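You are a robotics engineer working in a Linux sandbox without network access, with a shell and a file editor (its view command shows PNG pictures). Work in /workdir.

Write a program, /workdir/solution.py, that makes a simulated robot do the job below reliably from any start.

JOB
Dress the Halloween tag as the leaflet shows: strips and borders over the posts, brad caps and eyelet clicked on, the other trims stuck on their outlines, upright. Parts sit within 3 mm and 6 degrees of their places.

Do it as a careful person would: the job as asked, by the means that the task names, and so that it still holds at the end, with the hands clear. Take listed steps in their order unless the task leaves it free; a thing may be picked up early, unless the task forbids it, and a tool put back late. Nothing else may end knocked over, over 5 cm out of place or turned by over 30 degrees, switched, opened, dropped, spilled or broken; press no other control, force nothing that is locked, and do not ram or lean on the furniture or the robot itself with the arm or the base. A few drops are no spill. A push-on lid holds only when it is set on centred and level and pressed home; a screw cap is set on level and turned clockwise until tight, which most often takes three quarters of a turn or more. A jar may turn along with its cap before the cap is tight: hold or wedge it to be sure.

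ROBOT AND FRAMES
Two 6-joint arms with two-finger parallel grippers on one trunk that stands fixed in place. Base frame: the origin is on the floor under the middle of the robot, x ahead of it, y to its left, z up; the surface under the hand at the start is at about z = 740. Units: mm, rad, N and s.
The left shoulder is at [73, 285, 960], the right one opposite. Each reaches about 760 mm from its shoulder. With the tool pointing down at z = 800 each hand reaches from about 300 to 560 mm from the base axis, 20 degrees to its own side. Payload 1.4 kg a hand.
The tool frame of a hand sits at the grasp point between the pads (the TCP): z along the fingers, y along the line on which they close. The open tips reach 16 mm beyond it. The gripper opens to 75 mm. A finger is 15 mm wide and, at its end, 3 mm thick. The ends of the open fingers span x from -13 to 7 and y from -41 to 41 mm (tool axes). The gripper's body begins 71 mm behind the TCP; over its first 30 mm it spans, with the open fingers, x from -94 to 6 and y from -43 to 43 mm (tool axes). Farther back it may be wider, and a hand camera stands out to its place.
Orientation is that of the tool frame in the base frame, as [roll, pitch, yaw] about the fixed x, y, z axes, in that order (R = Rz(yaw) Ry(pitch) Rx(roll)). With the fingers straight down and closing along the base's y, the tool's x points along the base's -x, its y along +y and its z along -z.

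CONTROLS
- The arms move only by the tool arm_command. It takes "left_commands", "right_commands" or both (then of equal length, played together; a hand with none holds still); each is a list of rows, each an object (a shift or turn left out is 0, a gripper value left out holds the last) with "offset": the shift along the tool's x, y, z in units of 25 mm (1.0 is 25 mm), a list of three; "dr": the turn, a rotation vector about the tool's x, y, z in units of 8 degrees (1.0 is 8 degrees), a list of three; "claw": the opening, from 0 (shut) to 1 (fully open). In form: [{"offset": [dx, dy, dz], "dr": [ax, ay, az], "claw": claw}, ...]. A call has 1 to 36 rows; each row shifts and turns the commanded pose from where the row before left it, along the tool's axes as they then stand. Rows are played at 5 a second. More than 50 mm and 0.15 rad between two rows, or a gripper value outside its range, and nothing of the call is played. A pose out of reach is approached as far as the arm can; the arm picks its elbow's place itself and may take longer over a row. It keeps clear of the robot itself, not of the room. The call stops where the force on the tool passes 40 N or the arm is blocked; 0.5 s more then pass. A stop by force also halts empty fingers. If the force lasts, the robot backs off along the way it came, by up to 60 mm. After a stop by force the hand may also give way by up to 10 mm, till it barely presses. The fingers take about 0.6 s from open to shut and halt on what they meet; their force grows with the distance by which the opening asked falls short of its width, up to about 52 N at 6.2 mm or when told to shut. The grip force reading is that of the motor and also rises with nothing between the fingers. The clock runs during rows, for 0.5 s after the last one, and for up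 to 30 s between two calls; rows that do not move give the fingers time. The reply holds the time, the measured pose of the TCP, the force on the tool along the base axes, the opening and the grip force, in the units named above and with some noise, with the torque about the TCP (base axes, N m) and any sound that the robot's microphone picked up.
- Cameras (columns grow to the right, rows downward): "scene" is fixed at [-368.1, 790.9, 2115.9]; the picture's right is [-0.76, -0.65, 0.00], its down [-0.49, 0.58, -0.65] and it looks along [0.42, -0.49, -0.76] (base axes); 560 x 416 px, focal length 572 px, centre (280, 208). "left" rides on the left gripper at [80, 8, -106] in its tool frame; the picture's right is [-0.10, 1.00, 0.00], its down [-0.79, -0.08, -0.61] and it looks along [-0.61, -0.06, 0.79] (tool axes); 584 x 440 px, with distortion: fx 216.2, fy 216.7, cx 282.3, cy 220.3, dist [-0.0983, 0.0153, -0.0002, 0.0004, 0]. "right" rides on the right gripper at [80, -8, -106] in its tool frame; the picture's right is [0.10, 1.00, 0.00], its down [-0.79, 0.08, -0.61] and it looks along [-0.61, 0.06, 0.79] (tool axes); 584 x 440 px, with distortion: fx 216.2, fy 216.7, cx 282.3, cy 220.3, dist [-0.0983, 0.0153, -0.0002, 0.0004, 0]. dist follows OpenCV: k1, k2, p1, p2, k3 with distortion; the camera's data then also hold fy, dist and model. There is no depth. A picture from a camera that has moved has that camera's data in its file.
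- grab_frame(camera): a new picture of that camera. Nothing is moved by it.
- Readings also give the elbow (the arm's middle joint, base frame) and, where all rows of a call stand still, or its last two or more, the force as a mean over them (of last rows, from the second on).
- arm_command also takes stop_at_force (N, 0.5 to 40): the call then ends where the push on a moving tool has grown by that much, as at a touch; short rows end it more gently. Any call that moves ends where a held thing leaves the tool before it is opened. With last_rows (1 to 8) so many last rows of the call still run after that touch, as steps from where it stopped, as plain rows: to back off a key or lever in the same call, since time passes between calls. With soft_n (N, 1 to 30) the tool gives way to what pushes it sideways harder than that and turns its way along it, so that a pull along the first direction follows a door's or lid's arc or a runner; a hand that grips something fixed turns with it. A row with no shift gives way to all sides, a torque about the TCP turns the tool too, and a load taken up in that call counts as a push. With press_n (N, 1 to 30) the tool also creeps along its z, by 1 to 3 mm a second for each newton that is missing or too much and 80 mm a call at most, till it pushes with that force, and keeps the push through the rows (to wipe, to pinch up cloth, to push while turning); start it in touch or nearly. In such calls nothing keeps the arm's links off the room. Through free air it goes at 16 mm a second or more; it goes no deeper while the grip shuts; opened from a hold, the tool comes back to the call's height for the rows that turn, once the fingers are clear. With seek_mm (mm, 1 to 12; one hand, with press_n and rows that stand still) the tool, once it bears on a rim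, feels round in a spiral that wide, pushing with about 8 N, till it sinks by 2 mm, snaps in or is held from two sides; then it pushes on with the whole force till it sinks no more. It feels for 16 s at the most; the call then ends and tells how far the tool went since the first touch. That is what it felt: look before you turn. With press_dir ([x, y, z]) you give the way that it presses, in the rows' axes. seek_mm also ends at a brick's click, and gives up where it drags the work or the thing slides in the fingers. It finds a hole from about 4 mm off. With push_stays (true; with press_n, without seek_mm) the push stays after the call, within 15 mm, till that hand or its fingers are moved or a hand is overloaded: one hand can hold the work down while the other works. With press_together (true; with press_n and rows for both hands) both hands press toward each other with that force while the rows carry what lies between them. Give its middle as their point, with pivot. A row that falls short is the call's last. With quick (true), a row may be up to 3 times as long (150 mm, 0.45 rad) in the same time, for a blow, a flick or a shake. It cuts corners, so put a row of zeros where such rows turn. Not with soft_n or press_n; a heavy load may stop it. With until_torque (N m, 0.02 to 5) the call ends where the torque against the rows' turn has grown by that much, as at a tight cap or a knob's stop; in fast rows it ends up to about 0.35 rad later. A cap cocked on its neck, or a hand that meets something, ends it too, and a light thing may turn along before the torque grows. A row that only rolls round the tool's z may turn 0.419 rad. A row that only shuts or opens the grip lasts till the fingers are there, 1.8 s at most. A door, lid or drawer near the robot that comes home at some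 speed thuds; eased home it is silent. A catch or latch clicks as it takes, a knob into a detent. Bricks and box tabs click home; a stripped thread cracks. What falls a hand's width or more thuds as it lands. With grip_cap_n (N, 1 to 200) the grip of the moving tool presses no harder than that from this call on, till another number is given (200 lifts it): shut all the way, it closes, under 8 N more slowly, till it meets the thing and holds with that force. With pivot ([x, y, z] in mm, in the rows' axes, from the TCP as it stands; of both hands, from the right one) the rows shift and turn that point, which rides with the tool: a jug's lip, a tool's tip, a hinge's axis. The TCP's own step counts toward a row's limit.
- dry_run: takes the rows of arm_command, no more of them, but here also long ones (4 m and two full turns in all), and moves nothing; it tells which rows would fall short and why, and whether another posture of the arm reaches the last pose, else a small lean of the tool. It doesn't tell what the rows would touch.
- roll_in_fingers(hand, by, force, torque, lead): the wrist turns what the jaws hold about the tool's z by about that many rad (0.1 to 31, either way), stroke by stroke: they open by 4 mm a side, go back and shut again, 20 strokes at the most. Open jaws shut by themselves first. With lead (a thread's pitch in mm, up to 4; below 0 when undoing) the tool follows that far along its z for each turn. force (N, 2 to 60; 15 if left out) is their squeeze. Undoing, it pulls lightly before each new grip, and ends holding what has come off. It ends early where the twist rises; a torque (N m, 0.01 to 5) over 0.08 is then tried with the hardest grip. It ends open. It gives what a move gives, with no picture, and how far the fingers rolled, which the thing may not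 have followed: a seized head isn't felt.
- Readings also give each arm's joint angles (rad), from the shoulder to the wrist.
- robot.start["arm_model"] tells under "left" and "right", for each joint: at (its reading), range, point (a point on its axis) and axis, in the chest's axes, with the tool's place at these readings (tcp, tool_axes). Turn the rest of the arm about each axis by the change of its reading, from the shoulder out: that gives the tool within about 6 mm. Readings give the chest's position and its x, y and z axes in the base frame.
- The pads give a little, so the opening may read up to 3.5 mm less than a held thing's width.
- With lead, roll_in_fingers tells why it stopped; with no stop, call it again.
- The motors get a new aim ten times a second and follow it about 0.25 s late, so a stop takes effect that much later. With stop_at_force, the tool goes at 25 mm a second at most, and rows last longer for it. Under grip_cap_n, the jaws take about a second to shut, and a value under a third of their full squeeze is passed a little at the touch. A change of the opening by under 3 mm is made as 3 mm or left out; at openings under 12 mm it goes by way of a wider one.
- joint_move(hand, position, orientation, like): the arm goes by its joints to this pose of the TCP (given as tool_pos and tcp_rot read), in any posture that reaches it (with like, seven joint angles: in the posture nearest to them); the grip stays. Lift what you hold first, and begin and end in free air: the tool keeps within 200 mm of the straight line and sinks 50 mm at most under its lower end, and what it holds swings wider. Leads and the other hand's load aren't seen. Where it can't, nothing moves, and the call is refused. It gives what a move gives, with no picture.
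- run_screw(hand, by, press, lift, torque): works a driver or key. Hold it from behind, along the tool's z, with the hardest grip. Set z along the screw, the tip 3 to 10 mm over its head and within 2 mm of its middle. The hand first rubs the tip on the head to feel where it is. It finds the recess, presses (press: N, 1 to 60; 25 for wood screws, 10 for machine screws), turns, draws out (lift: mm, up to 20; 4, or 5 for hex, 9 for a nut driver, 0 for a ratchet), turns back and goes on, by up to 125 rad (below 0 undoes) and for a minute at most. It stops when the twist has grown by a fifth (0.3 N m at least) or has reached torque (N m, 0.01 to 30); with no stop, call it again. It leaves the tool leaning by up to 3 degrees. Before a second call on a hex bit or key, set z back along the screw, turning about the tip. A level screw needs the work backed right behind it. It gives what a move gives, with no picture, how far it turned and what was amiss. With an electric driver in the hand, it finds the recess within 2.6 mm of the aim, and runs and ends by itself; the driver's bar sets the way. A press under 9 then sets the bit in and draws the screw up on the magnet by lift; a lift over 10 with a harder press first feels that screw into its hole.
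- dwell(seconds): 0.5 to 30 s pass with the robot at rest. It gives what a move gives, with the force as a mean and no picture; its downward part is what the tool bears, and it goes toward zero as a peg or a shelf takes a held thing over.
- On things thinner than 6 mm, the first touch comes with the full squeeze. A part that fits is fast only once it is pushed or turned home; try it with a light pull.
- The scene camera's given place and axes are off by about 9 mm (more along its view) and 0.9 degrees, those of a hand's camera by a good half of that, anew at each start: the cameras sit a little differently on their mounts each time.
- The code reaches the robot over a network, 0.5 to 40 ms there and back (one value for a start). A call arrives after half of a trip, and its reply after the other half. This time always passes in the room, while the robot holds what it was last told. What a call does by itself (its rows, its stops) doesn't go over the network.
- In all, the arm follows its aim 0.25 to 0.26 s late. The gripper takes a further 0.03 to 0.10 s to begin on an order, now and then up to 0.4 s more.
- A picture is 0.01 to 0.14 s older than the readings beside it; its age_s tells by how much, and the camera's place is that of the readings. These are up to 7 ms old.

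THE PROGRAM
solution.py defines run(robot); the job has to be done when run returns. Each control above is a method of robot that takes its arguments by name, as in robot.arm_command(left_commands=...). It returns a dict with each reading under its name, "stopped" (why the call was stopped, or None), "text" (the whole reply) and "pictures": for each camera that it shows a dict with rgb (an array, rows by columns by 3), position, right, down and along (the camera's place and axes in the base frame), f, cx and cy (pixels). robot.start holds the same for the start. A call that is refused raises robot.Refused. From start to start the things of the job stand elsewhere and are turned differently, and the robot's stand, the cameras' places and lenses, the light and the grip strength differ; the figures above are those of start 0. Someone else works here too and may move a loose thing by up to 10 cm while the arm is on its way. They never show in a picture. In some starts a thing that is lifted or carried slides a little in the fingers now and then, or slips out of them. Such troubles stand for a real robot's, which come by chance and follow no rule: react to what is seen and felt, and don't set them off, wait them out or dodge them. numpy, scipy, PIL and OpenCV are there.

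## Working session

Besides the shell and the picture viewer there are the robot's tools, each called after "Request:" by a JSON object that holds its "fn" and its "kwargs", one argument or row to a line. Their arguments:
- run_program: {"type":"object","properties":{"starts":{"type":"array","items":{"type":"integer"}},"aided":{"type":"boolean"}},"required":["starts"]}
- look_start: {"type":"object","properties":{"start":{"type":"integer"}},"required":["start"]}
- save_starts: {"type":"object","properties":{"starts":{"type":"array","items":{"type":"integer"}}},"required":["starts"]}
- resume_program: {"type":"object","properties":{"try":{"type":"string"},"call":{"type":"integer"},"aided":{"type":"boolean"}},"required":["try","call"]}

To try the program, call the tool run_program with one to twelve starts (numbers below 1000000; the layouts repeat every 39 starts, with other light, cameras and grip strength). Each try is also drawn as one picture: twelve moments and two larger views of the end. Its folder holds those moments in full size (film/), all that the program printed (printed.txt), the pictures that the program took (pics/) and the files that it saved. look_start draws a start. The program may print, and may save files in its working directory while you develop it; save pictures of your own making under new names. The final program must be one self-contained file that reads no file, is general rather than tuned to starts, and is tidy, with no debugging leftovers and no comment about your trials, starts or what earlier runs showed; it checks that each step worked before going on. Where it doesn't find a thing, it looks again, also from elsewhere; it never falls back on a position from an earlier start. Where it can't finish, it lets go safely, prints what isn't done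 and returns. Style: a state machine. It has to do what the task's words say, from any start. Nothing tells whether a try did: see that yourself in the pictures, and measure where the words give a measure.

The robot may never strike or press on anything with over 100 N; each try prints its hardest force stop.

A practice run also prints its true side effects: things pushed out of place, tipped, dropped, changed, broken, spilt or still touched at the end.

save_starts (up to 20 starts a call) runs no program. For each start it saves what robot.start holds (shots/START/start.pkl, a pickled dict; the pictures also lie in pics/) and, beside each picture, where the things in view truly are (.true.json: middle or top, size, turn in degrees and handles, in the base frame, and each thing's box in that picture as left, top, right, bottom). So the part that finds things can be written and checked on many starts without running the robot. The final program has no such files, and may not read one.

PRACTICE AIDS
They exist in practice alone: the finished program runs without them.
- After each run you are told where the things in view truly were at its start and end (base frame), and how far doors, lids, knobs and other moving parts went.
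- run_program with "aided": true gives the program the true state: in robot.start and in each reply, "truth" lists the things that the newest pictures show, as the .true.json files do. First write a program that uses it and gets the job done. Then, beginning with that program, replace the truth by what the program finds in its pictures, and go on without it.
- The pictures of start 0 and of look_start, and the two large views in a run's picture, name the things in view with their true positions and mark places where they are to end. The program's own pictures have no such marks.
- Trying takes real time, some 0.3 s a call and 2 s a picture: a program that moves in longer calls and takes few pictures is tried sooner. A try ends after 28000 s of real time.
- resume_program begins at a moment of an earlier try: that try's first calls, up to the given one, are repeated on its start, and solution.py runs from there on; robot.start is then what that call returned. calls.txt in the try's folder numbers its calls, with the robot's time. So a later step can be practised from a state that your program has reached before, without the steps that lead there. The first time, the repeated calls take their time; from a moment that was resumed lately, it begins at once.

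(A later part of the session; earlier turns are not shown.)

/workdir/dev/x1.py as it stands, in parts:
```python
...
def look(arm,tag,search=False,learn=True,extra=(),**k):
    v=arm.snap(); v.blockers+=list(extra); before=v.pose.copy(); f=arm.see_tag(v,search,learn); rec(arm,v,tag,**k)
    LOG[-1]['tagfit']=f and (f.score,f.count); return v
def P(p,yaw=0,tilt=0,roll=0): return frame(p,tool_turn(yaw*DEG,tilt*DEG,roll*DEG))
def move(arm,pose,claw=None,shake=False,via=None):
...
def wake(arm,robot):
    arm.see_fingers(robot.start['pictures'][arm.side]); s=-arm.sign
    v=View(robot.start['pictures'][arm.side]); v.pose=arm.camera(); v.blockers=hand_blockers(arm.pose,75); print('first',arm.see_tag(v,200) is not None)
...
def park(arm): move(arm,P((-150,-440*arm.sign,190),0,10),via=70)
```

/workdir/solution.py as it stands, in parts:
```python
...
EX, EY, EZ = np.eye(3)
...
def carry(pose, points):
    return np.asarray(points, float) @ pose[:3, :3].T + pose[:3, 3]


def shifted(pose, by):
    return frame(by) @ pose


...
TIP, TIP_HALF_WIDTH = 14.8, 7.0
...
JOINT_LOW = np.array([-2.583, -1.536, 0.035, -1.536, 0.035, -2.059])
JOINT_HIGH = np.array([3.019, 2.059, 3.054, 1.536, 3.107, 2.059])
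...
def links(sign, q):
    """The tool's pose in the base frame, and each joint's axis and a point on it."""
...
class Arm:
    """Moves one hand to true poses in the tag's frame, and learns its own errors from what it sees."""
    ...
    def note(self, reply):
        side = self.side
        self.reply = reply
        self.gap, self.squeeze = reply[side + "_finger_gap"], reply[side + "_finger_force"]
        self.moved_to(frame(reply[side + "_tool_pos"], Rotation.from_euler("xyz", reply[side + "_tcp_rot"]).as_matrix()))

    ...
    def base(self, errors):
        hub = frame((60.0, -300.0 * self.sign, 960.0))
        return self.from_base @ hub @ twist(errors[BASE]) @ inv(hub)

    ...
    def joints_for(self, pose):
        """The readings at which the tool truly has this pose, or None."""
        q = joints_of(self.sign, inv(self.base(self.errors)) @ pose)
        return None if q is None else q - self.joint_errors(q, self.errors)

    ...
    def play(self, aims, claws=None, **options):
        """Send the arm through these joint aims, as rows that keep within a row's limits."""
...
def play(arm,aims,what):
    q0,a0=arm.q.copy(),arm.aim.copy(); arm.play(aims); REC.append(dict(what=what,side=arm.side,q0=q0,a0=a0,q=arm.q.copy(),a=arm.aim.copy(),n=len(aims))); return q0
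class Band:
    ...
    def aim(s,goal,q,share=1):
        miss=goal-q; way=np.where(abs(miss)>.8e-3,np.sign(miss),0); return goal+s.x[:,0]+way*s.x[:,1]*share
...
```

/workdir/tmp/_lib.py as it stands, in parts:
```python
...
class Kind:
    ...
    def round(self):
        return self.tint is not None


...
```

```bash
cd /workdir; cat > tools/c1.py <<'EOF'
exec(open('/workdir/tools/lib.py').read())
np.set_printoptions(precision=1,suppress=True,linewidth=220,formatter={'float':lambda v:'%6.1f'%v})
REC,out=pickle.load(open(glob.glob('/workdir/runs/%s/ctl.pkl'%sys.argv[1])[0],'rb'))
a,b=int(sys.argv[2]),int(sys.argv[3])
for k,r in enumerate(REC[a*7:b*7]):
    if k%7==0: print(r['side'],'q',np.round(r['q0'],2).tolist(),'err0',out[a+k//7][0])
    print('%5s n%d'%(r['what'],r['n']),'da',(r['a']-r['a0'])*1e3,'dq',(r['q']-r['q0'])*1e3,'lag',(r['a']-r['q'])*1e3,'e',out[a+k//7][k%7+1])
EOF
python3 tools/c1.py 024_start1 0 3; python3 tools/c1.py 024_start2 1 3; python3 - <<'EOF'
import pickle,numpy as np
for s in range(4):
    REC,out=pickle.load(open(f'/workdir/runs/024_start{s}/ctl.pkl','rb')); E=np.array(out)
    print(s); print(np.hypot(E[...,0],E[...,1]).round(1).T)
EOF
```

```text
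left q [0.3, 0.2, 2.45, -0.07, 1.34, -0.33] err0 [  -1.0    0.2   -1.6]
 sink n6 da [  -4.5   39.8   20.0  -55.4   -8.3   -7.7] dq [  -3.2   29.5   13.3  -42.6   -6.4   -6.0] lag [  -1.3   10.3    6.7  -12.8   -1.8   -1.6] e [  -1.4    0.6   -1.1]
steer n5 da [   6.8  -25.3    1.4   -6.4   11.1    9.4] dq [   5.5  -10.6   10.5  -22.1    7.5    7.9] lag [  -0.1   -4.4   -2.5    2.9    1.8   -0.1] e [   0.5   -0.9    1.6]
steer n5 da [  -5.2   22.7  -11.7   17.8   -7.6   -6.6] dq [  -4.4    6.3   -1.7    4.3   -3.8   -4.0] lag [  -0.9   12.0  -12.5   16.4   -1.9   -2.8] e [  -0.4    0.4   -0.3]
steer n4 da [   5.3    1.0   -6.0    8.3    2.5    3.2] dq [   1.5    0.1    0.0   -0.4    0.8    1.3] lag [   2.9   12.9  -18.5   25.0   -0.2   -0.9] e [  -0.5   -0.0   -0.3]
steer n4 da [  -2.6    0.7   -3.7    5.4    0.0   -3.4] dq [   1.2    0.4   -9.8   20.5    2.6   -3.9] lag [  -0.9   13.3  -12.4    9.9   -2.8   -0.4] e [  -1.0    0.3   -0.0]
steer n4 da [  -2.3    0.5   20.9  -32.2   -2.5    7.2] dq [  -1.9    0.2   12.4  -27.0   -2.0    4.1] lag [  -1.2   13.6   -3.9    4.8   -3.3    2.7] e [  -0.0    0.2   -0.5]
 last n5 da [   2.4    9.7  -18.5   15.6   -0.3   -6.4] dq [   0.4   10.4   -8.5    7.1   -3.8   -2.5] lag [   0.8   12.9  -13.9   13.3    0.1   -1.2] e [  -0.1   -0.5    0.2]
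left q [0.3, 0.72, 1.54, 0.55, 1.43, -0.37] err0 [   0.5    0.4    0.7]
 sink n7 da [   3.2   29.6   11.0  -31.9    0.0    5.7] dq [   1.4   20.6    4.9  -19.5   -1.5    0.5] lag [   1.8    9.1    6.1  -12.4    1.5    5.2] e [  -0.1   -0.3    0.0]
steer n4 da [  -2.4    0.8  -15.3   27.8    2.4    2.1] dq [   0.4   -0.2   -1.2    5.5    3.5    4.5] lag [  -0.9   10.1   -8.0    9.9    0.4    2.8] e [  -0.9    0.2    0.2]
steer n4 da [   0.0    0.6    7.1  -27.3   -5.3   -6.4] dq [  -0.6   -0.0   -2.9   -5.3   -4.1   -1.4] lag [  -0.3   10.7    1.9  -12.1   -0.9   -2.1] e [   1.3   -0.9    1.3]
steer n5 da [   0.0    0.5    7.2   24.5    3.8    2.7] dq [   0.5    0.0    9.7    9.5    0.7   -0.1] lag [  -0.8   11.1   -0.5    2.9    2.2    0.7] e [  -4.5    0.9   -1.7]
steer n7 da [   0.0    0.4  -15.7  -25.5    0.7   -0.0] dq [  -1.4   -0.6  -13.3  -16.9    1.4    1.8] lag [   0.6   12.1   -3.0   -5.7    1.5   -1.1] e [   4.6   -1.2    2.8]
steer n7 da [   0.0    0.7   12.0   23.0   -2.1   -2.8] dq [  -0.2    1.2    7.5   12.1   -0.8   -0.1] lag [   0.8   11.6    1.5    5.2    0.2   -3.8] e [  -1.2    0.6   -0.3]
 last n6 da [   2.1    4.7    2.6  -27.2    0.0   -0.9] dq [   0.2    4.8   -0.6  -11.5   -0.6   -1.6] lag [   2.7   11.5    4.7  -10.6    0.7   -3.0] e [   1.0   -0.2    0.8]
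left q [0.31, 0.4, 2.06, 0.35, 1.66, 0.29] err0 [  -0.2   -0.6    1.0]
 sink n8 da [  -0.4   31.4   22.5  -50.5    5.3    5.3] dq [  -1.6   20.8   17.7  -44.3   -1.6    1.7] lag [   1.2   10.6    4.8   -6.2    6.9    3.6] e [   0.3   -0.5    0.4]
steer n4 da [   2.2    1.8  -12.4   18.7    3.9   -2.9] dq [   1.2    0.6   -1.6    7.1    2.8    1.7] lag [   2.2   11.8   -6.1    5.4    8.1   -1.0] e [  -0.8   -0.2    0.3]
steer n4 da [  -2.2    0.7    5.9  -17.5    1.1   -3.2] dq [  -0.3   -0.0    1.2   -9.0    5.4   -1.1] lag [   0.3   12.6   -1.4   -3.1    3.8   -3.1] e [   1.2    0.4    0.5]
steer n4 da [   0.0    0.6   -5.7   15.3   -8.7    3.2] dq [  -1.7    0.5   -1.2    7.2   -6.1    1.0] lag [   2.1   12.7   -5.9    5.0    1.1   -0.9] e [  -0.3    0.3    0.2]
steer n4 da [   2.2    0.3    5.8  -13.5    7.5   -3.3] dq [   2.9    1.5    0.1   -0.8    6.3    0.9] lag [   1.4   11.5   -0.3   -7.7    2.3   -5.1] e [  -0.4    0.4   -0.3]
steer n4 da [  -4.6  -10.1    0.0   -0.9   -5.3   -1.0] dq [  -1.4    0.5   -0.7   -5.1   -0.2    0.0] lag [  -1.8    1.0    0.4   -3.4   -2.7   -6.1] e [   1.2    0.4   -0.0]
 last n6 da [   2.3   16.1    8.7   -8.0   -1.7   -0.9] dq [   0.4    6.6    2.8   -5.7   -1.7   -1.2] lag [   0.1   10.5    6.3   -5.7   -2.7   -5.8] e [   0.2    0.3   -0.3]
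left q [0.08, 0.68, 1.61, 0.59, 1.36, -0.59] err0 [  -1.6    0.2    0.8]
 sink n5 da [  -0.4   27.2   15.1  -40.2   -0.6    9.4] dq [  -0.1   20.2   -1.1  -32.1   -0.9    6.1] lag [  -0.2    7.0   16.2   -8.1    0.4    3.3] e [   3.5   -0.5    2.6]
steer n4 da [   0.0   -8.3    8.4   -2.1    0.0   -9.8] dq [  -2.5   -1.9   20.2  -15.7   -0.1   -4.8] lag [   2.3    0.5    4.4    5.5    0.5   -1.7] e [   0.5    1.0   -1.3]
steer n1 da [   2.7    7.6  -13.8   13.0    0.0    9.2] dq [   1.6   -0.2   -1.1    5.0   -0.1    1.7] lag [   3.4    8.3   -8.3   13.5    0.6    5.7] e [  -0.5    0.3   -1.1]
steer n1 da [  -2.4    0.7   -5.3    4.1    0.0    0.9] dq [  -0.7    2.5  -14.3    9.6    1.1    3.5] lag [   1.7    6.4    0.7    8.0   -0.5    3.1] e [   1.9    0.5    1.2]
steer n1 da [   2.9  -15.8   19.3  -16.3    0.0   -7.8] dq [   2.8   -1.8    1.3   -1.8   -0.0   -1.6] lag [   1.8   -7.6   18.7   -6.5   -0.5   -3.0] e [   2.2   -0.7    1.7]
steer n1 da [  -6.0    7.9    3.1    7.9    0.0    3.4] dq [  -1.4   -0.2   13.1    1.7    0.1    0.7] lag [  -2.9    0.5    8.8   -0.3   -0.6   -0.4] e [  -3.1    0.3   -1.7]
 last n5 da [   2.7   12.0  -16.7  -15.5    0.0   -3.5] dq [  -0.9    4.3   -6.9  -11.0   -1.6   -0.3] lag [   0.8    8.2   -1.1   -4.7    1.0   -3.6] e [   1.6    0.1    1.2]
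left q [0.12, 1.19, 0.68, 1.3, 1.56, -1.45] err0 [  -0.0    0.6   -2.4]
 sink n4 da [   4.2  -13.0   44.8  -42.7    0.6   -7.0] dq [   2.5  -11.7   31.9  -34.3   -0.2   -4.4] lag [   1.7   -1.4   12.9   -8.4    0.7   -2.5] e [   2.2   -0.9    4.2]
steer n5 da [  -5.6   17.7    3.6   -0.6    0.0    7.5] dq [  -2.0    0.4   32.9  -23.1    0.8    1.0] lag [  -1.9   15.9  -16.3   14.0   -0.0    4.0] e [  -1.0    0.6   -4.1]
steer n4 da [   5.1    5.3  -24.9   20.3    0.0   -3.4] dq [   1.1    0.4  -21.2   17.6   -1.6    0.1] lag [   2.1   20.8  -20.0   16.7    1.6    0.5] e [   0.2   -0.4    0.9]
steer n1 da [  -2.3    2.9   -3.2    2.3    5.5    0.0] dq [  -2.1    2.6   -6.8    4.2    0.0   -0.1] lag [   1.8   21.0  -16.4   14.8    7.1    0.6] e [   0.6    0.6    1.3]
steer n1 da [   2.2    1.2   12.6  -10.1    1.3    0.0] dq [   2.8   -0.5    4.3   -5.4    3.3   -3.1] lag [   1.2   22.7   -8.0   10.1    5.1    3.7] e [   1.1   -0.3    0.6]
steer n1 da [  -4.7    1.3  -12.5   10.3  -12.3    3.4] dq [  -1.7    5.5   -7.6   11.9   -2.3    3.2] lag [  -1.8   18.5  -13.0    8.5   -5.0    3.9] e [  -1.0    0.4   -0.3]
 last n4 da [   4.5   -9.1   32.7  -30.7    6.0   -3.4] dq [   1.3   -4.2   19.7  -20.5    0.6   -0.7] lag [   1.5   13.6   -0.0   -1.7    0.4    1.1] e [  -0.5   -0.2   -0.6]
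0
[[ 0.5 15.7 51.8  1.5  0.4  2.3  2.1  1.3  1.9  1.2  1.2  0.1  1.3  1.6]
 [ 2.  14.   7.4  3.4  7.1  5.9  1.   2.5  1.7  1.7  1.4  1.4  0.6  0.6]
 [ 1.1 14.6  9.6  3.6  2.9  0.7  1.9  1.   1.2  2.5  0.8  0.5  2.3  1. ]
 [ 1.1 13.1 24.8  1.5  1.  10.7  1.4  2.4  1.9  0.1  0.4  1.3  0.5  0.8]
 [ 1.8 14.9 35.3  4.5  2.9  2.2  5.6  0.2  1.2  0.8  0.3  2.4  1.9  0.3]
 [ 4.1 14.5 31.   1.3 11.7 11.8  5.4  0.5  1.6  1.8  0.2  0.5  1.9  0.6]
 [ 4.3 14.6 40.8  5.1  3.8 10.4  8.4  2.4  3.4  0.9  0.9  1.5  0.5  0.6]
 [ 1.6 13.7 33.3  0.5 17.2 17.   4.   0.6  0.7  0.1  0.7  1.   0.9  0.6]]
1
[[1.  0.7 0.7 0.3 1.8 1.1 1.1 1.2 1.2 2.5 1.9 0.8 2.1 2.2]
 [1.6 0.3 0.6 1.1 1.4 0.8 0.4 0.8 1.9 0.7 1.6 1.5 1.1 1.7]
 [1.1 1.  0.9 0.5 0.3 0.6 0.2 0.5 0.4 1.1 0.5 0.6 2.2 1.9]
 [0.5 1.5 1.2 0.6 1.1 0.8 0.3 1.1 0.7 0.6 0.7 2.8 0.9 2.1]
 [0.5 4.6 0.5 1.5 0.6 0.6 0.8 0.9 0.3 1.1 1.2 0.6 1.4 2.5]
 [1.  4.8 0.6 1.5 0.5 0.9 1.6 1.7 0.8 4.4 0.8 1.2 0.6 1.9]
 [0.2 1.3 1.2 0.7 1.4 0.6 0.4 3.6 0.8 4.9 2.1 2.6 0.6 2.9]
 [0.5 1.1 0.3 0.3 0.8 0.7 1.4 3.4 1.1 0.6 0.6 2.2 0.8 2.2]]
2
[[0.8 1.6 0.6 2.2 0.9 0.4 1.5 0.1 0.8 0.9 0.9 0.7 1.8 1.5]
 [1.3 3.5 2.4 1.3 0.1 1.6 1.4 1.6 0.8 0.5 0.2 3.3 0.3 2. ]
 [0.3 1.1 1.2 1.2 0.9 0.6 2.6 0.6 0.8 0.9 1.2 2.8 1.4 0.7]
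 [1.2 0.6 0.5 0.6 2.4 1.9 0.8 0.4 0.6 0.4 0.4 1.5 2.5 1. ]
 [1.3 2.  0.9 3.6 1.1 0.9 2.2 1.3 1.5 0.4 1.2 0.3 1.  0.7]
 [0.1 2.3 1.1 1.9 2.5 1.  0.4 0.8 0.5 0.8 1.9 2.1 1.  1.4]
 [0.9 3.1 1.1 0.7 3.3 1.1 0.6 0.3 0.7 0.9 0.5 0.3 0.7 0.5]
 [1.5 1.6 0.5 0.5 2.  1.2 0.9 0.7 3.  0.8 0.9 3.1 3.3 0.6]]
3
[[ 1.3  3.3  1.7  0.6  1.   0.9  1.6  3.4  2.   0.6  0.9  0.3  1.4  0.6]
 [ 2.5  0.8  0.2  1.2  0.7  1.9  1.2  0.8  1.6  2.3  0.9  0.9  2.9  1.3]
 [ 0.4  0.8  1.8  1.   0.7  0.8  0.3  2.2  0.5  4.5  1.   1.6  0.4  2.7]
 [ 0.9  0.9  1.4  1.   0.7  0.8  2.5  8.7  0.4  2.6  0.2  0.7  0.2  2.1]
 [ 0.8  0.7  3.2  0.9  0.   2.6  2.2 13.5  0.8  1.8  0.8  0.4  1.2  3.6]
 [ 0.2  0.5  1.   0.5  1.7  0.7  2.3  7.5  1.5  1.   1.2  1.9  1.4  3.1]
 [ 0.9  0.4  1.7  1.5  1.8  1.   1.8 13.4  1.8  1.1  0.3  5.5  0.3  2.8]
 [ 1.5  2.5  1.6  1.4  2.   1.8  0.9  1.1  0.2  1.1  1.1  0.8  0.7  3. ]]
```

```bash
cd /workdir && cat > dev/e11.py <<'EOF'
np.set_printoptions(precision=1,suppress=True,linewidth=220,formatter={'float':lambda v:'%6.1f'%v})
def jm(arm,aim):
    T=links(arm.sign,aim)[0]; t=arm.reply['t']
    arm.note(arm.robot.joint_move(hand=arm.side,position=T[:3,3].tolist(),orientation=Rotation.from_matrix(T[:3,:3]).as_euler('xyz').tolist())); arm.aim=aim.copy(); return arm.reply['t']-t
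def run(robot):
    R=Arm(robot,'right'); wake(R,robot)
    move(R,P((0,-120,60),20,15),shake=True); base=R.q.copy(); print(base.round(2).tolist())
    u=np.array([1,1,1,-1,1,1])*1e-3
    for k in (0,15,20,22,24,26,28,28,28,10,0,-2,-4,-6,-6,-20,-22):
        q0=R.q.copy(); dt=jm(R,base+u*k); print('jm',k,'%.1f'%dt,'dq',(R.q-q0)*1e3,'lag',(R.aim-R.q)*1e3,R.reply['stopped'])
    print(R.reply['text'][:600])
    for k in (0,15,20,22,24,26,28,28.01,28.02,28.03,10,0,-2,-4,-6):
        q0=R.q.copy(); R.play([base+u*k]); print('row',k,'dq',(R.q-q0)*1e3,'lag',(R.aim-R.q)*1e3)
EOF
cat src/*.py dev/x1.py dev/e11.py > solution.py
```

```text
(no output)
```

Request:
{"fn": "run_program", "kwargs": {
  "starts": [1]
}}

```text
start 1: the program ran to its end; ended at 28 s after 33 calls; force stops 0; side effects: none; picture: runs/025_start1/film.png
truly, at the start (base frame, mm): glitter strip middle [490.0, 90.0, 757.0], turned -90.0 degrees; glitter strip middle [490.0, -120.0, 757.0], turned -90.0 degrees; pumpkin border middle [590.0, 215.0, 757.0], turned -90.0 degrees; bone border middle [525.0, 215.0, 757.0], turned -90.0 degrees; cat picture middle [450.0, 215.0, 759.0], turned -90.0 degrees; poison label middle [585.0, -205.0, 760.0], turned -90.0 degrees; venom label middle [585.0, -285.0, 760.0], turned -90.0 degrees; paper rosette middle [461.0, -214.0, 755.0], turned -107.0 degrees; paper rosette middle [510.0, -245.0, 763.0], turned -90.0 degrees; paper rosette middle [469.0, -293.0, 755.0], turned -46.0 degrees; chipboard bat middle [366.0, 215.0, 760.0], turned -90.0 degrees; brad cap middle [398.0, -302.0, 754.0], turned -24.0 degrees; brad cap middle [403.0, -247.0, 754.0], turned -5.0 degrees; brad cap middle [352.0, -143.0, 754.0], turned -141.0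 degrees; brad cap middle [287.0, -314.0, 746.0], turned -93.0 degrees; tufted eyelet middle [339.0, -43.0, 757.0], turned -45.0 degrees
truly, at the end (base frame, mm): glitter strip middle [490.0, 90.0, 757.0], turned -90.0 degrees; glitter strip middle [490.0, -120.0, 757.0], turned -90.0 degrees; pumpkin border middle [590.0, 215.0, 757.0], turned -90.0 degrees; bone border middle [525.0, 215.0, 757.0], turned -90.0 degrees; cat picture middle [450.0, 215.0, 759.0], turned -90.0 degrees; poison label middle [585.0, -205.0, 760.0], turned -90.0 degrees; venom label middle [585.0, -285.0, 760.0], turned -90.0 degrees; paper rosette middle [461.0, -214.0, 755.0], turned -107.0 degrees; paper rosette middle [510.0, -245.0, 763.0], turned -90.0 degrees; paper rosette middle [469.0, -293.0, 755.0], turned -46.0 degrees; chipboard bat middle [366.0, 215.0, 760.0], turned -90.0 degrees; brad cap middle [398.0, -302.0, 754.0], turned -24.0 degrees; brad cap middle [403.0, -247.0, 754.0], turned -5.0 degrees; brad cap middle [352.0, -143.0, 754.0], turned -141.0 degrees; brad cap middle [287.0, -314.0, 746.0], turned -93.0 degrees; tufted eyelet middle [339.0, -43.0, 757.0], turned -45.0 degrees
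.7    1.9   -7.1   -4.0] None
jm -6 0.8 dq [   0.0    0.0    0.0    0.0    0.0    0.0] lag [  -3.8  -12.3   -3.7    1.9   -7.1   -4.0] None
jm -20 0.7 dq [ -14.9   -7.9  -12.8   14.7  -16.8  -16.2] lag [  -2.9  -18.4   -4.9    1.3   -4.3   -1.8] None
jm -22 0.7 dq [  -1.2   -0.7   -7.2    5.0   -0.3   -1.2] lag [  -3.7  -19.6    0.3   -1.7   -6.0   -2.6] None
t: 17.0
left_tool_pos: [267.9, 59.6, 962.3]
left_tcp_rot: [3.14, 0.011, 3.138]
left_force: [0.1, 0.2, -0.2]
left_ft_torque: [0.01, 0.02, 0.02]
left_finger_gap: 75.2
left_finger_force: 0.1
left_joint angles: [0.766, 0.286, 0.0, 1.566, 1.285, 1.578, 0.763]
left_elbow: [128.1, 234.2, 1213.2]
right_tool_pos: [497.3, -140.4, 823.2]
right_tcp_rot: [3.114, 0.3, -2.815]
right_force: [0.5, -0.4, -0.8]
right_ft_torque: [0.03, -0.06, -0.03]
right_finger_gap: 75.2
right_finger_force: 0.0
right_joint angles: [0.34, 0.749, 0.0, 1.415, 0.677, 1.546, 0.012]
right_elbow: [248.1, -232.9, 1152.9]
chest position:
row 0 dq [  14.1   -0.2   17.5  -23.5   12.5   17.3] lag [   4.2    2.5    4.8   -0.3    3.4    2.1]
row 15 dq [  13.6    2.8    9.9   -6.7    9.1   14.0] lag [   5.6   14.7    9.9   -8.6    9.3    3.2]
row 20 dq [   5.4    6.9    2.5   -4.3    3.5    2.4] lag [   5.2   12.8   12.4   -9.3   10.8    5.8]
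row 22 dq [   0.4   -0.9    8.7   -5.9   -2.0    0.4] lag [   6.7   15.7    5.7   -5.4   14.8    7.3]
row 24 dq [   7.5    6.4    2.2    0.0   13.6    3.4] lag [   1.3   11.3    5.5   -7.5    3.2    5.9]
row 26 dq [  -1.2    2.4    1.5   -5.0   -2.6    4.6] lag [   4.5   10.9    6.0   -4.4    7.8    3.3]
row 28 dq [   4.2    5.1    0.9    1.3    5.7    0.3] lag [   2.3    7.8    7.1   -7.8    4.1    5.0]
row 28.01 dq [   0.2    0.1   -0.3    0.1    0.1    0.2] lag [   2.1    7.7    7.4   -7.9    4.1    4.8]
row 28.02 dq [   0.0    0.0    0.0    0.0    0.0    0.0] lag [   2.1    7.7    7.4   -7.9    4.1    4.8]
row 28.03 dq [   0.0    0.0    0.0    0.0    0.0    0.0] lag [   2.1    7.7    7.4   -7.9    4.1    4.8]
row 10 dq [ -11.8   -3.2   -4.7    8.4   -9.2   -7.5] lag [  -4.1   -7.1   -6.0    1.7   -4.7   -5.7]
row 0 dq [ -14.0   -0.7  -14.8   16.2  -12.0  -17.3] lag [  -0.2  -16.5   -1.2   -4.5   -2.8    1.6]
row -2 dq [   0.1    1.1   -9.0    6.0    1.1    0.1] lag [  -2.3  -19.5    5.8   -8.5   -5.9   -0.6]
row -4 dq [  -0.0   -4.9    3.2   -7.4   -0.2    1.8] lag [  -4.3  -16.7    0.6    0.9   -7.7   -4.4]
row -6 dq [  -2.3   -2.7   -0.9    0.5   -2.0   -0.3] lag [  -4.0  -16.0   -0.5    2.5   -7.7   -6.1]
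```

```bash
cd /workdir && grep '^jm' runs/025_start1/printed.txt
```

```text
jm 0 0.7 dq [  -0.3    0.4    1.5   -2.9    0.5    1.6] lag [   0.3   -0.4   -1.5    2.9   -0.5   -1.6] None
jm 15 0.8 dq [  10.8    1.6   19.3  -20.7    9.0    6.5] lag [   4.5   13.0   -5.8    8.7    5.5    6.9] None
jm 20 0.7 dq [   5.7    5.1   -3.7    3.7    2.6    2.6] lag [   3.9   12.8    2.9   -0.0    7.9    9.3] None
jm 22 0.7 dq [   2.6    3.9    1.7    1.6    4.9    7.4] lag [   3.3   10.9    3.2   -3.6    5.0    3.9] None
jm 24 0.7 dq [   0.9   -0.4    2.3   -3.9   -0.6    0.8] lag [   4.4   13.4    2.8   -1.7    7.7    5.1] None
jm 26 0.7 dq [   1.5    1.4    2.0   -4.3    0.5    1.5] lag [   4.8   14.0    2.9    0.6    9.2    5.7] None
jm 28 0.7 dq [   2.7    4.9    1.5   -1.3    0.9    0.8] lag [   4.1   11.1    3.4   -0.0   10.3    6.9] None
jm 28 0.7 dq [  -0.4   -0.0    0.1   -0.1   -1.1   -0.4] lag [   4.5   11.2    3.3    0.1   11.4    7.2] None
jm 28 0.7 dq [   0.1   -0.2    0.8   -0.6    0.0    0.1] lag [   4.4   11.3    2.6    0.6   11.3    7.1] None
jm 10 0.8 dq [  -7.2   -3.9   -8.0   18.8   -3.4   -6.9] lag [  -6.4   -2.7   -7.5   -0.2   -3.3   -4.0] None
jm 0 0.7 dq [ -11.9   -0.1  -15.5   13.5   -4.5   -5.7] lag [  -4.4  -12.6   -2.0   -3.6   -8.7   -8.3] None
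jm -2 0.7 dq [  -2.4    0.0   -0.9    0.8   -5.3   -8.1] lag [  -4.0  -14.7   -3.1   -2.4   -5.4   -2.2] None
jm -4 0.7 dq [  -1.5   -1.0    0.6    0.5   -0.4   -1.5] lag [  -4.5  -15.6   -5.6   -0.9   -7.0   -2.7] None
jm -6 0.7 dq [  -2.7   -5.4   -3.9   -0.8   -1.9   -0.8] lag [  -3.8  -12.3   -3.7    1.9   -7.1   -4.0] None
jm -6 0.8 dq [   0.0    0.0    0.0    0.0    0.0    0.0] lag [  -3.8  -12.3   -3.7    1.9   -7.1   -4.0] None
jm -20 0.7 dq [ -14.9   -7.9  -12.8   14.7  -16.8  -16.2] lag [  -2.9  -18.4   -4.9    1.3   -4.3   -1.8] None
jm -22 0.7 dq [  -1.2   -0.7   -7.2    5.0   -0.3   -1.2] lag [  -3.7  -19.6    0.3   -1.7   -6.0   -2.6] None
```

```bash
cd /workdir && cat > dev/e10.py <<'EOF'
import os,re
REC=[]
def jm(arm,aim,what):
    T=links(arm.sign,aim)[0]; t=arm.reply['t']; q0,a0=arm.q.copy(),arm.aim.copy()
    try: arm.note(arm.robot.joint_move(hand=arm.side,position=T[:3,3].tolist(),orientation=Rotation.from_matrix(T[:3,:3]).as_euler('xyz').tolist())); arm.aim=aim.copy()
    except arm.robot.Refused as e: print('refused',what,arm.pose[:3,3],str(e)[:200])
    REC.append(dict(what=what,side=arm.side,q0=q0,a0=a0,q=arm.q.copy(),a=arm.aim.copy(),n=round((arm.reply['t']-t)*10))); return q0
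def err(arm,pose): return arm.pose[:3,3]+arm.pose[:3,2]*TIP-carry(pose,(0,0,TIP))
H=np.array([4,12.5,3.5,2.5,6,5])*1e-3
def run(robot):
    n=int(re.search(r'start(\d+)',os.getcwd()).group(1)); mode=n%2; rng=np.random.default_rng(n//4)
    L,R=Arm(robot,'left'),Arm(robot,'right'); out=[]
    wake(L,robot); wake(R,robot)
    try:
      for arm,other in ((L,R),(R,L)):
        park(other); s=-arm.sign
        for k in range(7):
            while True:
                pose=P((rng.uniform(-120,90),s*rng.uniform(-50,250),45),-s*rng.choice([0,40,90]),rng.choice([0,10,20,35])); q=arm.joints_for(pose)
                if q is not None and (q>JOINT_LOW+.1).all() and (q<JOINT_HIGH-.1).all() and q[2]>.7: break
            try: move(arm,shifted(pose,EZ*9),via=60)
            except RuntimeError: continue
            es=[err(arm,shifted(pose,EZ*9))]; bias=np.zeros(6)
            def go(pose,what):
                nonlocal bias
                goal=arm.joints_for(pose); miss=goal-arm.q; way=np.where(abs(miss)>.7e-3,np.sign(miss),0)
                aim=goal+way*H+(bias if mode else 0)-(0 if what=='steer' else 0)*miss
                q0=jm(arm,aim,what); es.append(err(arm,pose))
                if what=='steer': bias+=.6*(goal-arm.q)*(way!=0)
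            go(pose,'sink')
            for t in range(5): go(pose,'steer')
            go(shifted(pose,-EZ*2.5),'last')
            out.append(es)
      if n==1:
        park(L); move(R,P((0,-80,100),0,10),shake=True); look(R,'x',60); move(R,P((-10,0,50),0,10),shake=True); look(R,'x')
        for z in (30,24,20,18,17,16,15): jm(R,R.joints_for(P((-10,0,z),0,10))+H*(0,1,0,0,0,0),'low'); print(z,R.pose[:3,3],REC[-1]['n'])
        move(R,P((-10,0,50),0,10))
    finally: pickle.dump((REC,out),open('ctl.pkl','wb'))
    E=np.array(out); print('mode',mode,'side',np.sqrt((E[...,:2]**2).sum(-1).mean(0)),'z',np.sqrt((E[...,2]**2).mean(0)))
EOF
cat src/*.py dev/x1.py dev/e10.py > solution.py
```

```text
(no output)
```

Request:
{"fn": "run_program", "kwargs": {
  "starts": [1,2,5,6]
}}

```text
start 1: the program ran to its end; ended at 139 s after 127 calls; force stops 0; side effects: none; picture: runs/026_start1/film.png
truly, at the start (base frame, mm): glitter strip middle [490.0, 90.0, 757.0], turned -90.0 degrees; glitter strip middle [490.0, -120.0, 757.0], turned -90.0 degrees; pumpkin border middle [590.0, 215.0, 757.0], turned -90.0 degrees; bone border middle [525.0, 215.0, 757.0], turned -90.0 degrees; cat picture middle [450.0, 215.0, 759.0], turned -90.0 degrees; poison label middle [585.0, -205.0, 760.0], turned -90.0 degrees; venom label middle [585.0, -285.0, 760.0], turned -90.0 degrees; paper rosette middle [461.0, -214.0, 755.0], turned -107.0 degrees; paper rosette middle [510.0, -245.0, 763.0], turned -90.0 degrees; paper rosette middle [469.0, -293.0, 755.0], turned -46.0 degrees; chipboard bat middle [366.0, 215.0, 760.0], turned -90.0 degrees; brad cap middle [398.0, -302.0, 754.0], turned -24.0 degrees; brad cap middle [403.0, -247.0, 754.0],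 turned -5.0 degrees; brad cap middle [352.0, -143.0, 754.0], turned -141.0 degrees; brad cap middle [287.0, -314.0, 746.0], turned -93.0 degrees; tufted eyelet middle [339.0, -43.0, 757.0], turned -45.0 degrees
truly, at the end (base frame, mm): glitter strip middle [490.0, 90.0, 757.0], turned -90.0 degrees; glitter strip middle [490.0, -120.0, 757.0], turned -90.0 degrees; pumpkin border middle [590.0, 215.0, 757.0], turned -90.0 degrees; bone border middle [525.0, 215.0, 757.0], turned -90.0 degrees; cat picture middle [450.0, 215.0, 759.0], turned -90.0 degrees; poison label middle [585.0, -205.0, 760.0], turned -90.0 degrees; venom label middle [585.0, -285.0, 760.0], turned -90.0 degrees; paper rosette middle [461.0, -214.0, 755.0], turned -107.0 degrees; paper rosette middle [510.0, -245.0, 763.0], turned -90.0 degrees; paper rosette middle [469.0, -293.0, 755.0], turned -46.0 degrees; chipboard bat middle [366.0, 215.0, 760.0], turned -90.0 degrees; brad cap middle [398.0, -302.0, 754.0], turned -24.0 degrees; brad cap middle [403.0, -247.0, 754.0], turned -5.0 degrees; brad cap middle [352.0, -143.0, 754.0], turned -141.0 degrees; brad cap middle [287.0, -314.0, 746.0], turned -93.0 degrees; tufted eyelet middle [339.0, -43.0, 757.0], turned -45.0 degrees
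first True
first True
30 [-8.96  0.45 32.26] 8
24 [-9.01  0.01 25.41] 7
20 [-9.04  0.03 21.91] 7
18 [-9.25 -0.23 19.24] 7
17 [-9.06  0.15 18.8 ] 7
16 [-9.26  0.6  17.59] 8
15 [-9.48 -0.12 16.03] 7
mode 1 side [2.23 1.33 1.27 1.09 1.45 1.23 1.38 1.63] z [3.62 1.11 0.76 0.59 0.7  0.87 1.3  1.23]

start 2: the program ran to its end; ended at 126 s after 114 calls; force stops 0; side effects: none; picture: runs/026_start2/film.png
truly, at the start (base frame, mm): glitter strip middle [490.0, 190.0, 757.0], turned -90.0 degrees; glitter strip middle [490.0, -20.0, 757.0], turned -90.0 degrees; pumpkin border middle [590.0, 315.0, 757.0], turned -90.0 degrees; bone border middle [525.0, 315.0, 757.0], turned -90.0 degrees; cat picture middle [450.0, 315.0, 759.0], turned -90.0 degrees; poison label middle [585.0, -105.0, 760.0], turned -90.0 degrees; venom label middle [585.0, -185.0, 760.0], turned -90.0 degrees; paper rosette middle [452.0, -98.0, 755.0], turned 87.0 degrees; paper rosette middle [516.0, -198.0, 763.0], turned -167.0 degrees; paper rosette middle [464.0, -166.0, 755.0], turned 69.0 degrees; chipboard bat middle [366.0, 315.0, 760.0], turned -90.0 degrees; brad cap middle [282.0, 155.0, 746.0], turned -19.0 degrees; brad cap middle [389.0, -58.0, 754.0], turned -45.0 degrees; brad cap middle [291.0, 67.0, 746.0], turned 45.0 degrees; brad cap middle [645.0, -286.0, 746.0], turned -41.0 degrees; tufted eyelet middle [460.0, -282.0, 749.0], turned -87.0 degrees
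truly, at the end (base frame, mm): glitter strip middle [490.0, 190.0, 757.0], turned -90.0 degrees; glitter strip middle [490.0, -20.0, 757.0], turned -90.0 degrees; pumpkin border middle [590.0, 315.0, 757.0], turned -90.0 degrees; bone border middle [525.0, 315.0, 757.0], turned -90.0 degrees; cat picture middle [450.0, 315.0, 759.0], turned -90.0 degrees; poison label middle [585.0, -105.0, 760.0], turned -90.0 degrees; venom label middle [585.0, -185.0, 760.0], turned -90.0 degrees; paper rosette middle [452.0, -98.0, 755.0], turned 87.0 degrees; paper rosette middle [516.0, -198.0, 763.0], turned -167.0 degrees; paper rosette middle [464.0, -166.0, 755.0], turned 69.0 degrees; chipboard bat middle [366.0, 315.0, 760.0], turned -90.0 degrees; brad cap middle [282.0, 155.0, 746.0], turned -19.0 degrees; brad cap middle [389.0, -58.0, 754.0], turned -45.0 degrees; brad cap middle [291.0, 67.0, 746.0], turned 45.0 degrees; brad cap middle [645.0, -286.0, 746.0], turned -41.0 degrees; tufted eyelet middle [460.0, -282.0, 749.0], turned -87.0 degrees
first True
first True
mode 0 side [2.53 1.2  1.33 1.05 1.31 0.92 1.26 1.36] z [3.64 0.87 1.   0.85 0.73 0.6  0.74 1.04]

start 5: the program ran to its end; ended at 126 s after 114 calls; force stops 0; side effects: none; picture: runs/026_start5/film.png
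truly, at the start (base frame, mm): glitter strip middle [490.0, 190.0, 757.0], turned -90.0 degrees; glitter strip middle [490.0, -20.0, 757.0], turned -90.0 degrees; pumpkin border middle [590.0, 315.0, 757.0], turned -90.0 degrees; bone border middle [525.0, 315.0, 757.0], turned -90.0 degrees; cat picture middle [450.0, 315.0, 759.0], turned -90.0 degrees; poison label middle [585.0, -105.0, 760.0], turned -90.0 degrees; venom label middle [585.0, -185.0, 760.0], turned -90.0 degrees; paper rosette middle [510.0, -85.0, 763.0], turned -90.0 degrees; paper rosette middle [510.0, -145.0, 763.0], turned -90.0 degrees; paper rosette middle [462.0, -211.0, 755.0], turned 135.0 degrees; chipboard bat middle [366.0, 315.0, 760.0], turned -90.0 degrees; brad cap middle [393.0, -278.0, 746.0], turned 72.0 degrees; brad cap middle [361.0, 169.0, 754.0], turned -82.0 degrees; brad cap middle [323.0, -64.0, 754.0], turned -21.0 degrees; brad cap middle [289.0, -112.0, 746.0], turned -100.0 degrees; tufted eyelet middle [378.0, -85.0, 757.0], turned -112.0 degrees
truly, at the end (base frame, mm): glitter strip middle [490.0, 190.0, 757.0], turned -90.0 degrees; glitter strip middle [490.0, -20.0, 757.0], turned -90.0 degrees; pumpkin border middle [590.0, 315.0, 757.0], turned -90.0 degrees; bone border middle [525.0, 315.0, 757.0], turned -90.0 degrees; cat picture middle [450.0, 315.0, 759.0], turned -90.0 degrees; poison label middle [585.0, -105.0, 760.0], turned -90.0 degrees; venom label middle [585.0, -185.0, 760.0], turned -90.0 degrees; paper rosette middle [510.0, -85.0, 763.0], turned -90.0 degrees; paper rosette middle [510.0, -145.0, 763.0], turned -90.0 degrees; paper rosette middle [462.0, -211.0, 755.0], turned 135.0 degrees; chipboard bat middle [366.0, 315.0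, 760.0], turned -90.0 degrees; brad cap middle [393.0, -278.0, 746.0], turned 72.0 degrees; brad cap middle [361.0, 169.0, 754.0], turned -82.0 degrees; brad cap middle [323.0, -64.0, 754.0], turned -21.0 degrees; brad cap middle [289.0, -112.0, 746.0], turned -100.0 degrees; tufted eyelet middle [378.0, -85.0, 757.0], turned -112.0 degrees
first True
first True
mode 1 side [1.42 1.45 1.63 1.15 1.47 1.57 1.34 2.04] z [3.65 1.26 1.01 0.66 0.88 0.82 0.78 1.46]

start 6: the program ran to its end; ended at 122 s after 114 calls; force stops 0; side effects: none; picture: runs/026_start6/film.png
truly, at the start (base frame, mm): glitter strip middle [440.0, 140.0, 757.0], turned -90.0 degrees; glitter strip middle [440.0, -70.0, 757.0], turned -90.0 degrees; pumpkin border middle [540.0, 265.0, 757.0], turned -90.0 degrees; bone border middle [475.0, 265.0, 757.0], turned -90.0 degrees; cat picture middle [400.0, 265.0, 759.0], turned -90.0 degrees; poison label middle [535.0, -155.0, 760.0], turned -90.0 degrees; venom label middle [535.0, -235.0, 760.0], turned -90.0 degrees; paper rosette middle [416.0, -146.0, 755.0], turned 29.0 degrees; paper rosette middle [460.0, -195.0, 763.0], turned -90.0 degrees; paper rosette middle [460.0, -255.0, 763.0], turned -90.0 degrees; chipboard bat middle [316.0, 265.0, 760.0], turned -90.0 degrees; brad cap middle [380.0, -411.0, 746.0], turned 30.0 degrees; brad cap middle [506.0, -350.0, 746.0], turned -165.0 degrees; brad cap middle [339.0, -338.0, 746.0], turned -137.0 degrees; brad cap middle [232.0, -156.0, 746.0], turned 135.0 degrees; tufted eyelet middle [292.0, -362.0, 749.0], turned 169.0 degrees
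truly, at the end (base frame, mm): glitter strip middle [440.0, 140.0, 757.0], turned -90.0 degrees; glitter strip middle [440.0, -70.0, 757.0], turned -90.0 degrees; pumpkin border middle [540.0, 265.0, 757.0], turned -90.0 degrees; bone border middle [475.0, 265.0, 757.0], turned -90.0 degrees; cat picture middle [400.0, 265.0, 759.0], turned -90.0 degrees; venom label middle [535.0, -235.0, 760.0], turned -90.0 degrees; paper rosette middle [416.0, -146.0, 755.0], turned 29.0 degrees; paper rosette middle [460.0, -195.0, 763.0], turned -90.0 degrees; paper rosette middle [460.0, -255.0, 763.0], turned -90.0 degrees; chipboard bat middle [316.0, 265.0, 760.0], turned -90.0 degrees; brad cap middle [380.0, -411.0, 746.0], turned 30.0 degrees; brad cap middle [506.0, -350.0, 746.0], turned -165.0 degrees; brad cap middle [339.0, -338.0, 746.0], turned -137.0 degrees; brad cap middle [232.0, -156.0, 746.0], turned 135.0 degrees; tufted eyelet middle [292.0, -362.0, 749.0], turned 169.0 degrees; tag project board middle [425.0, 35.0, 748.0], turned -90.0 degrees
first True
first True
mode 0 side [2.1  1.29 1.42 0.99 1.22 0.77 1.12 1.13] z [3.32 1.39 1.12 0.88 0.92 0.92 0.82 0.95]
```

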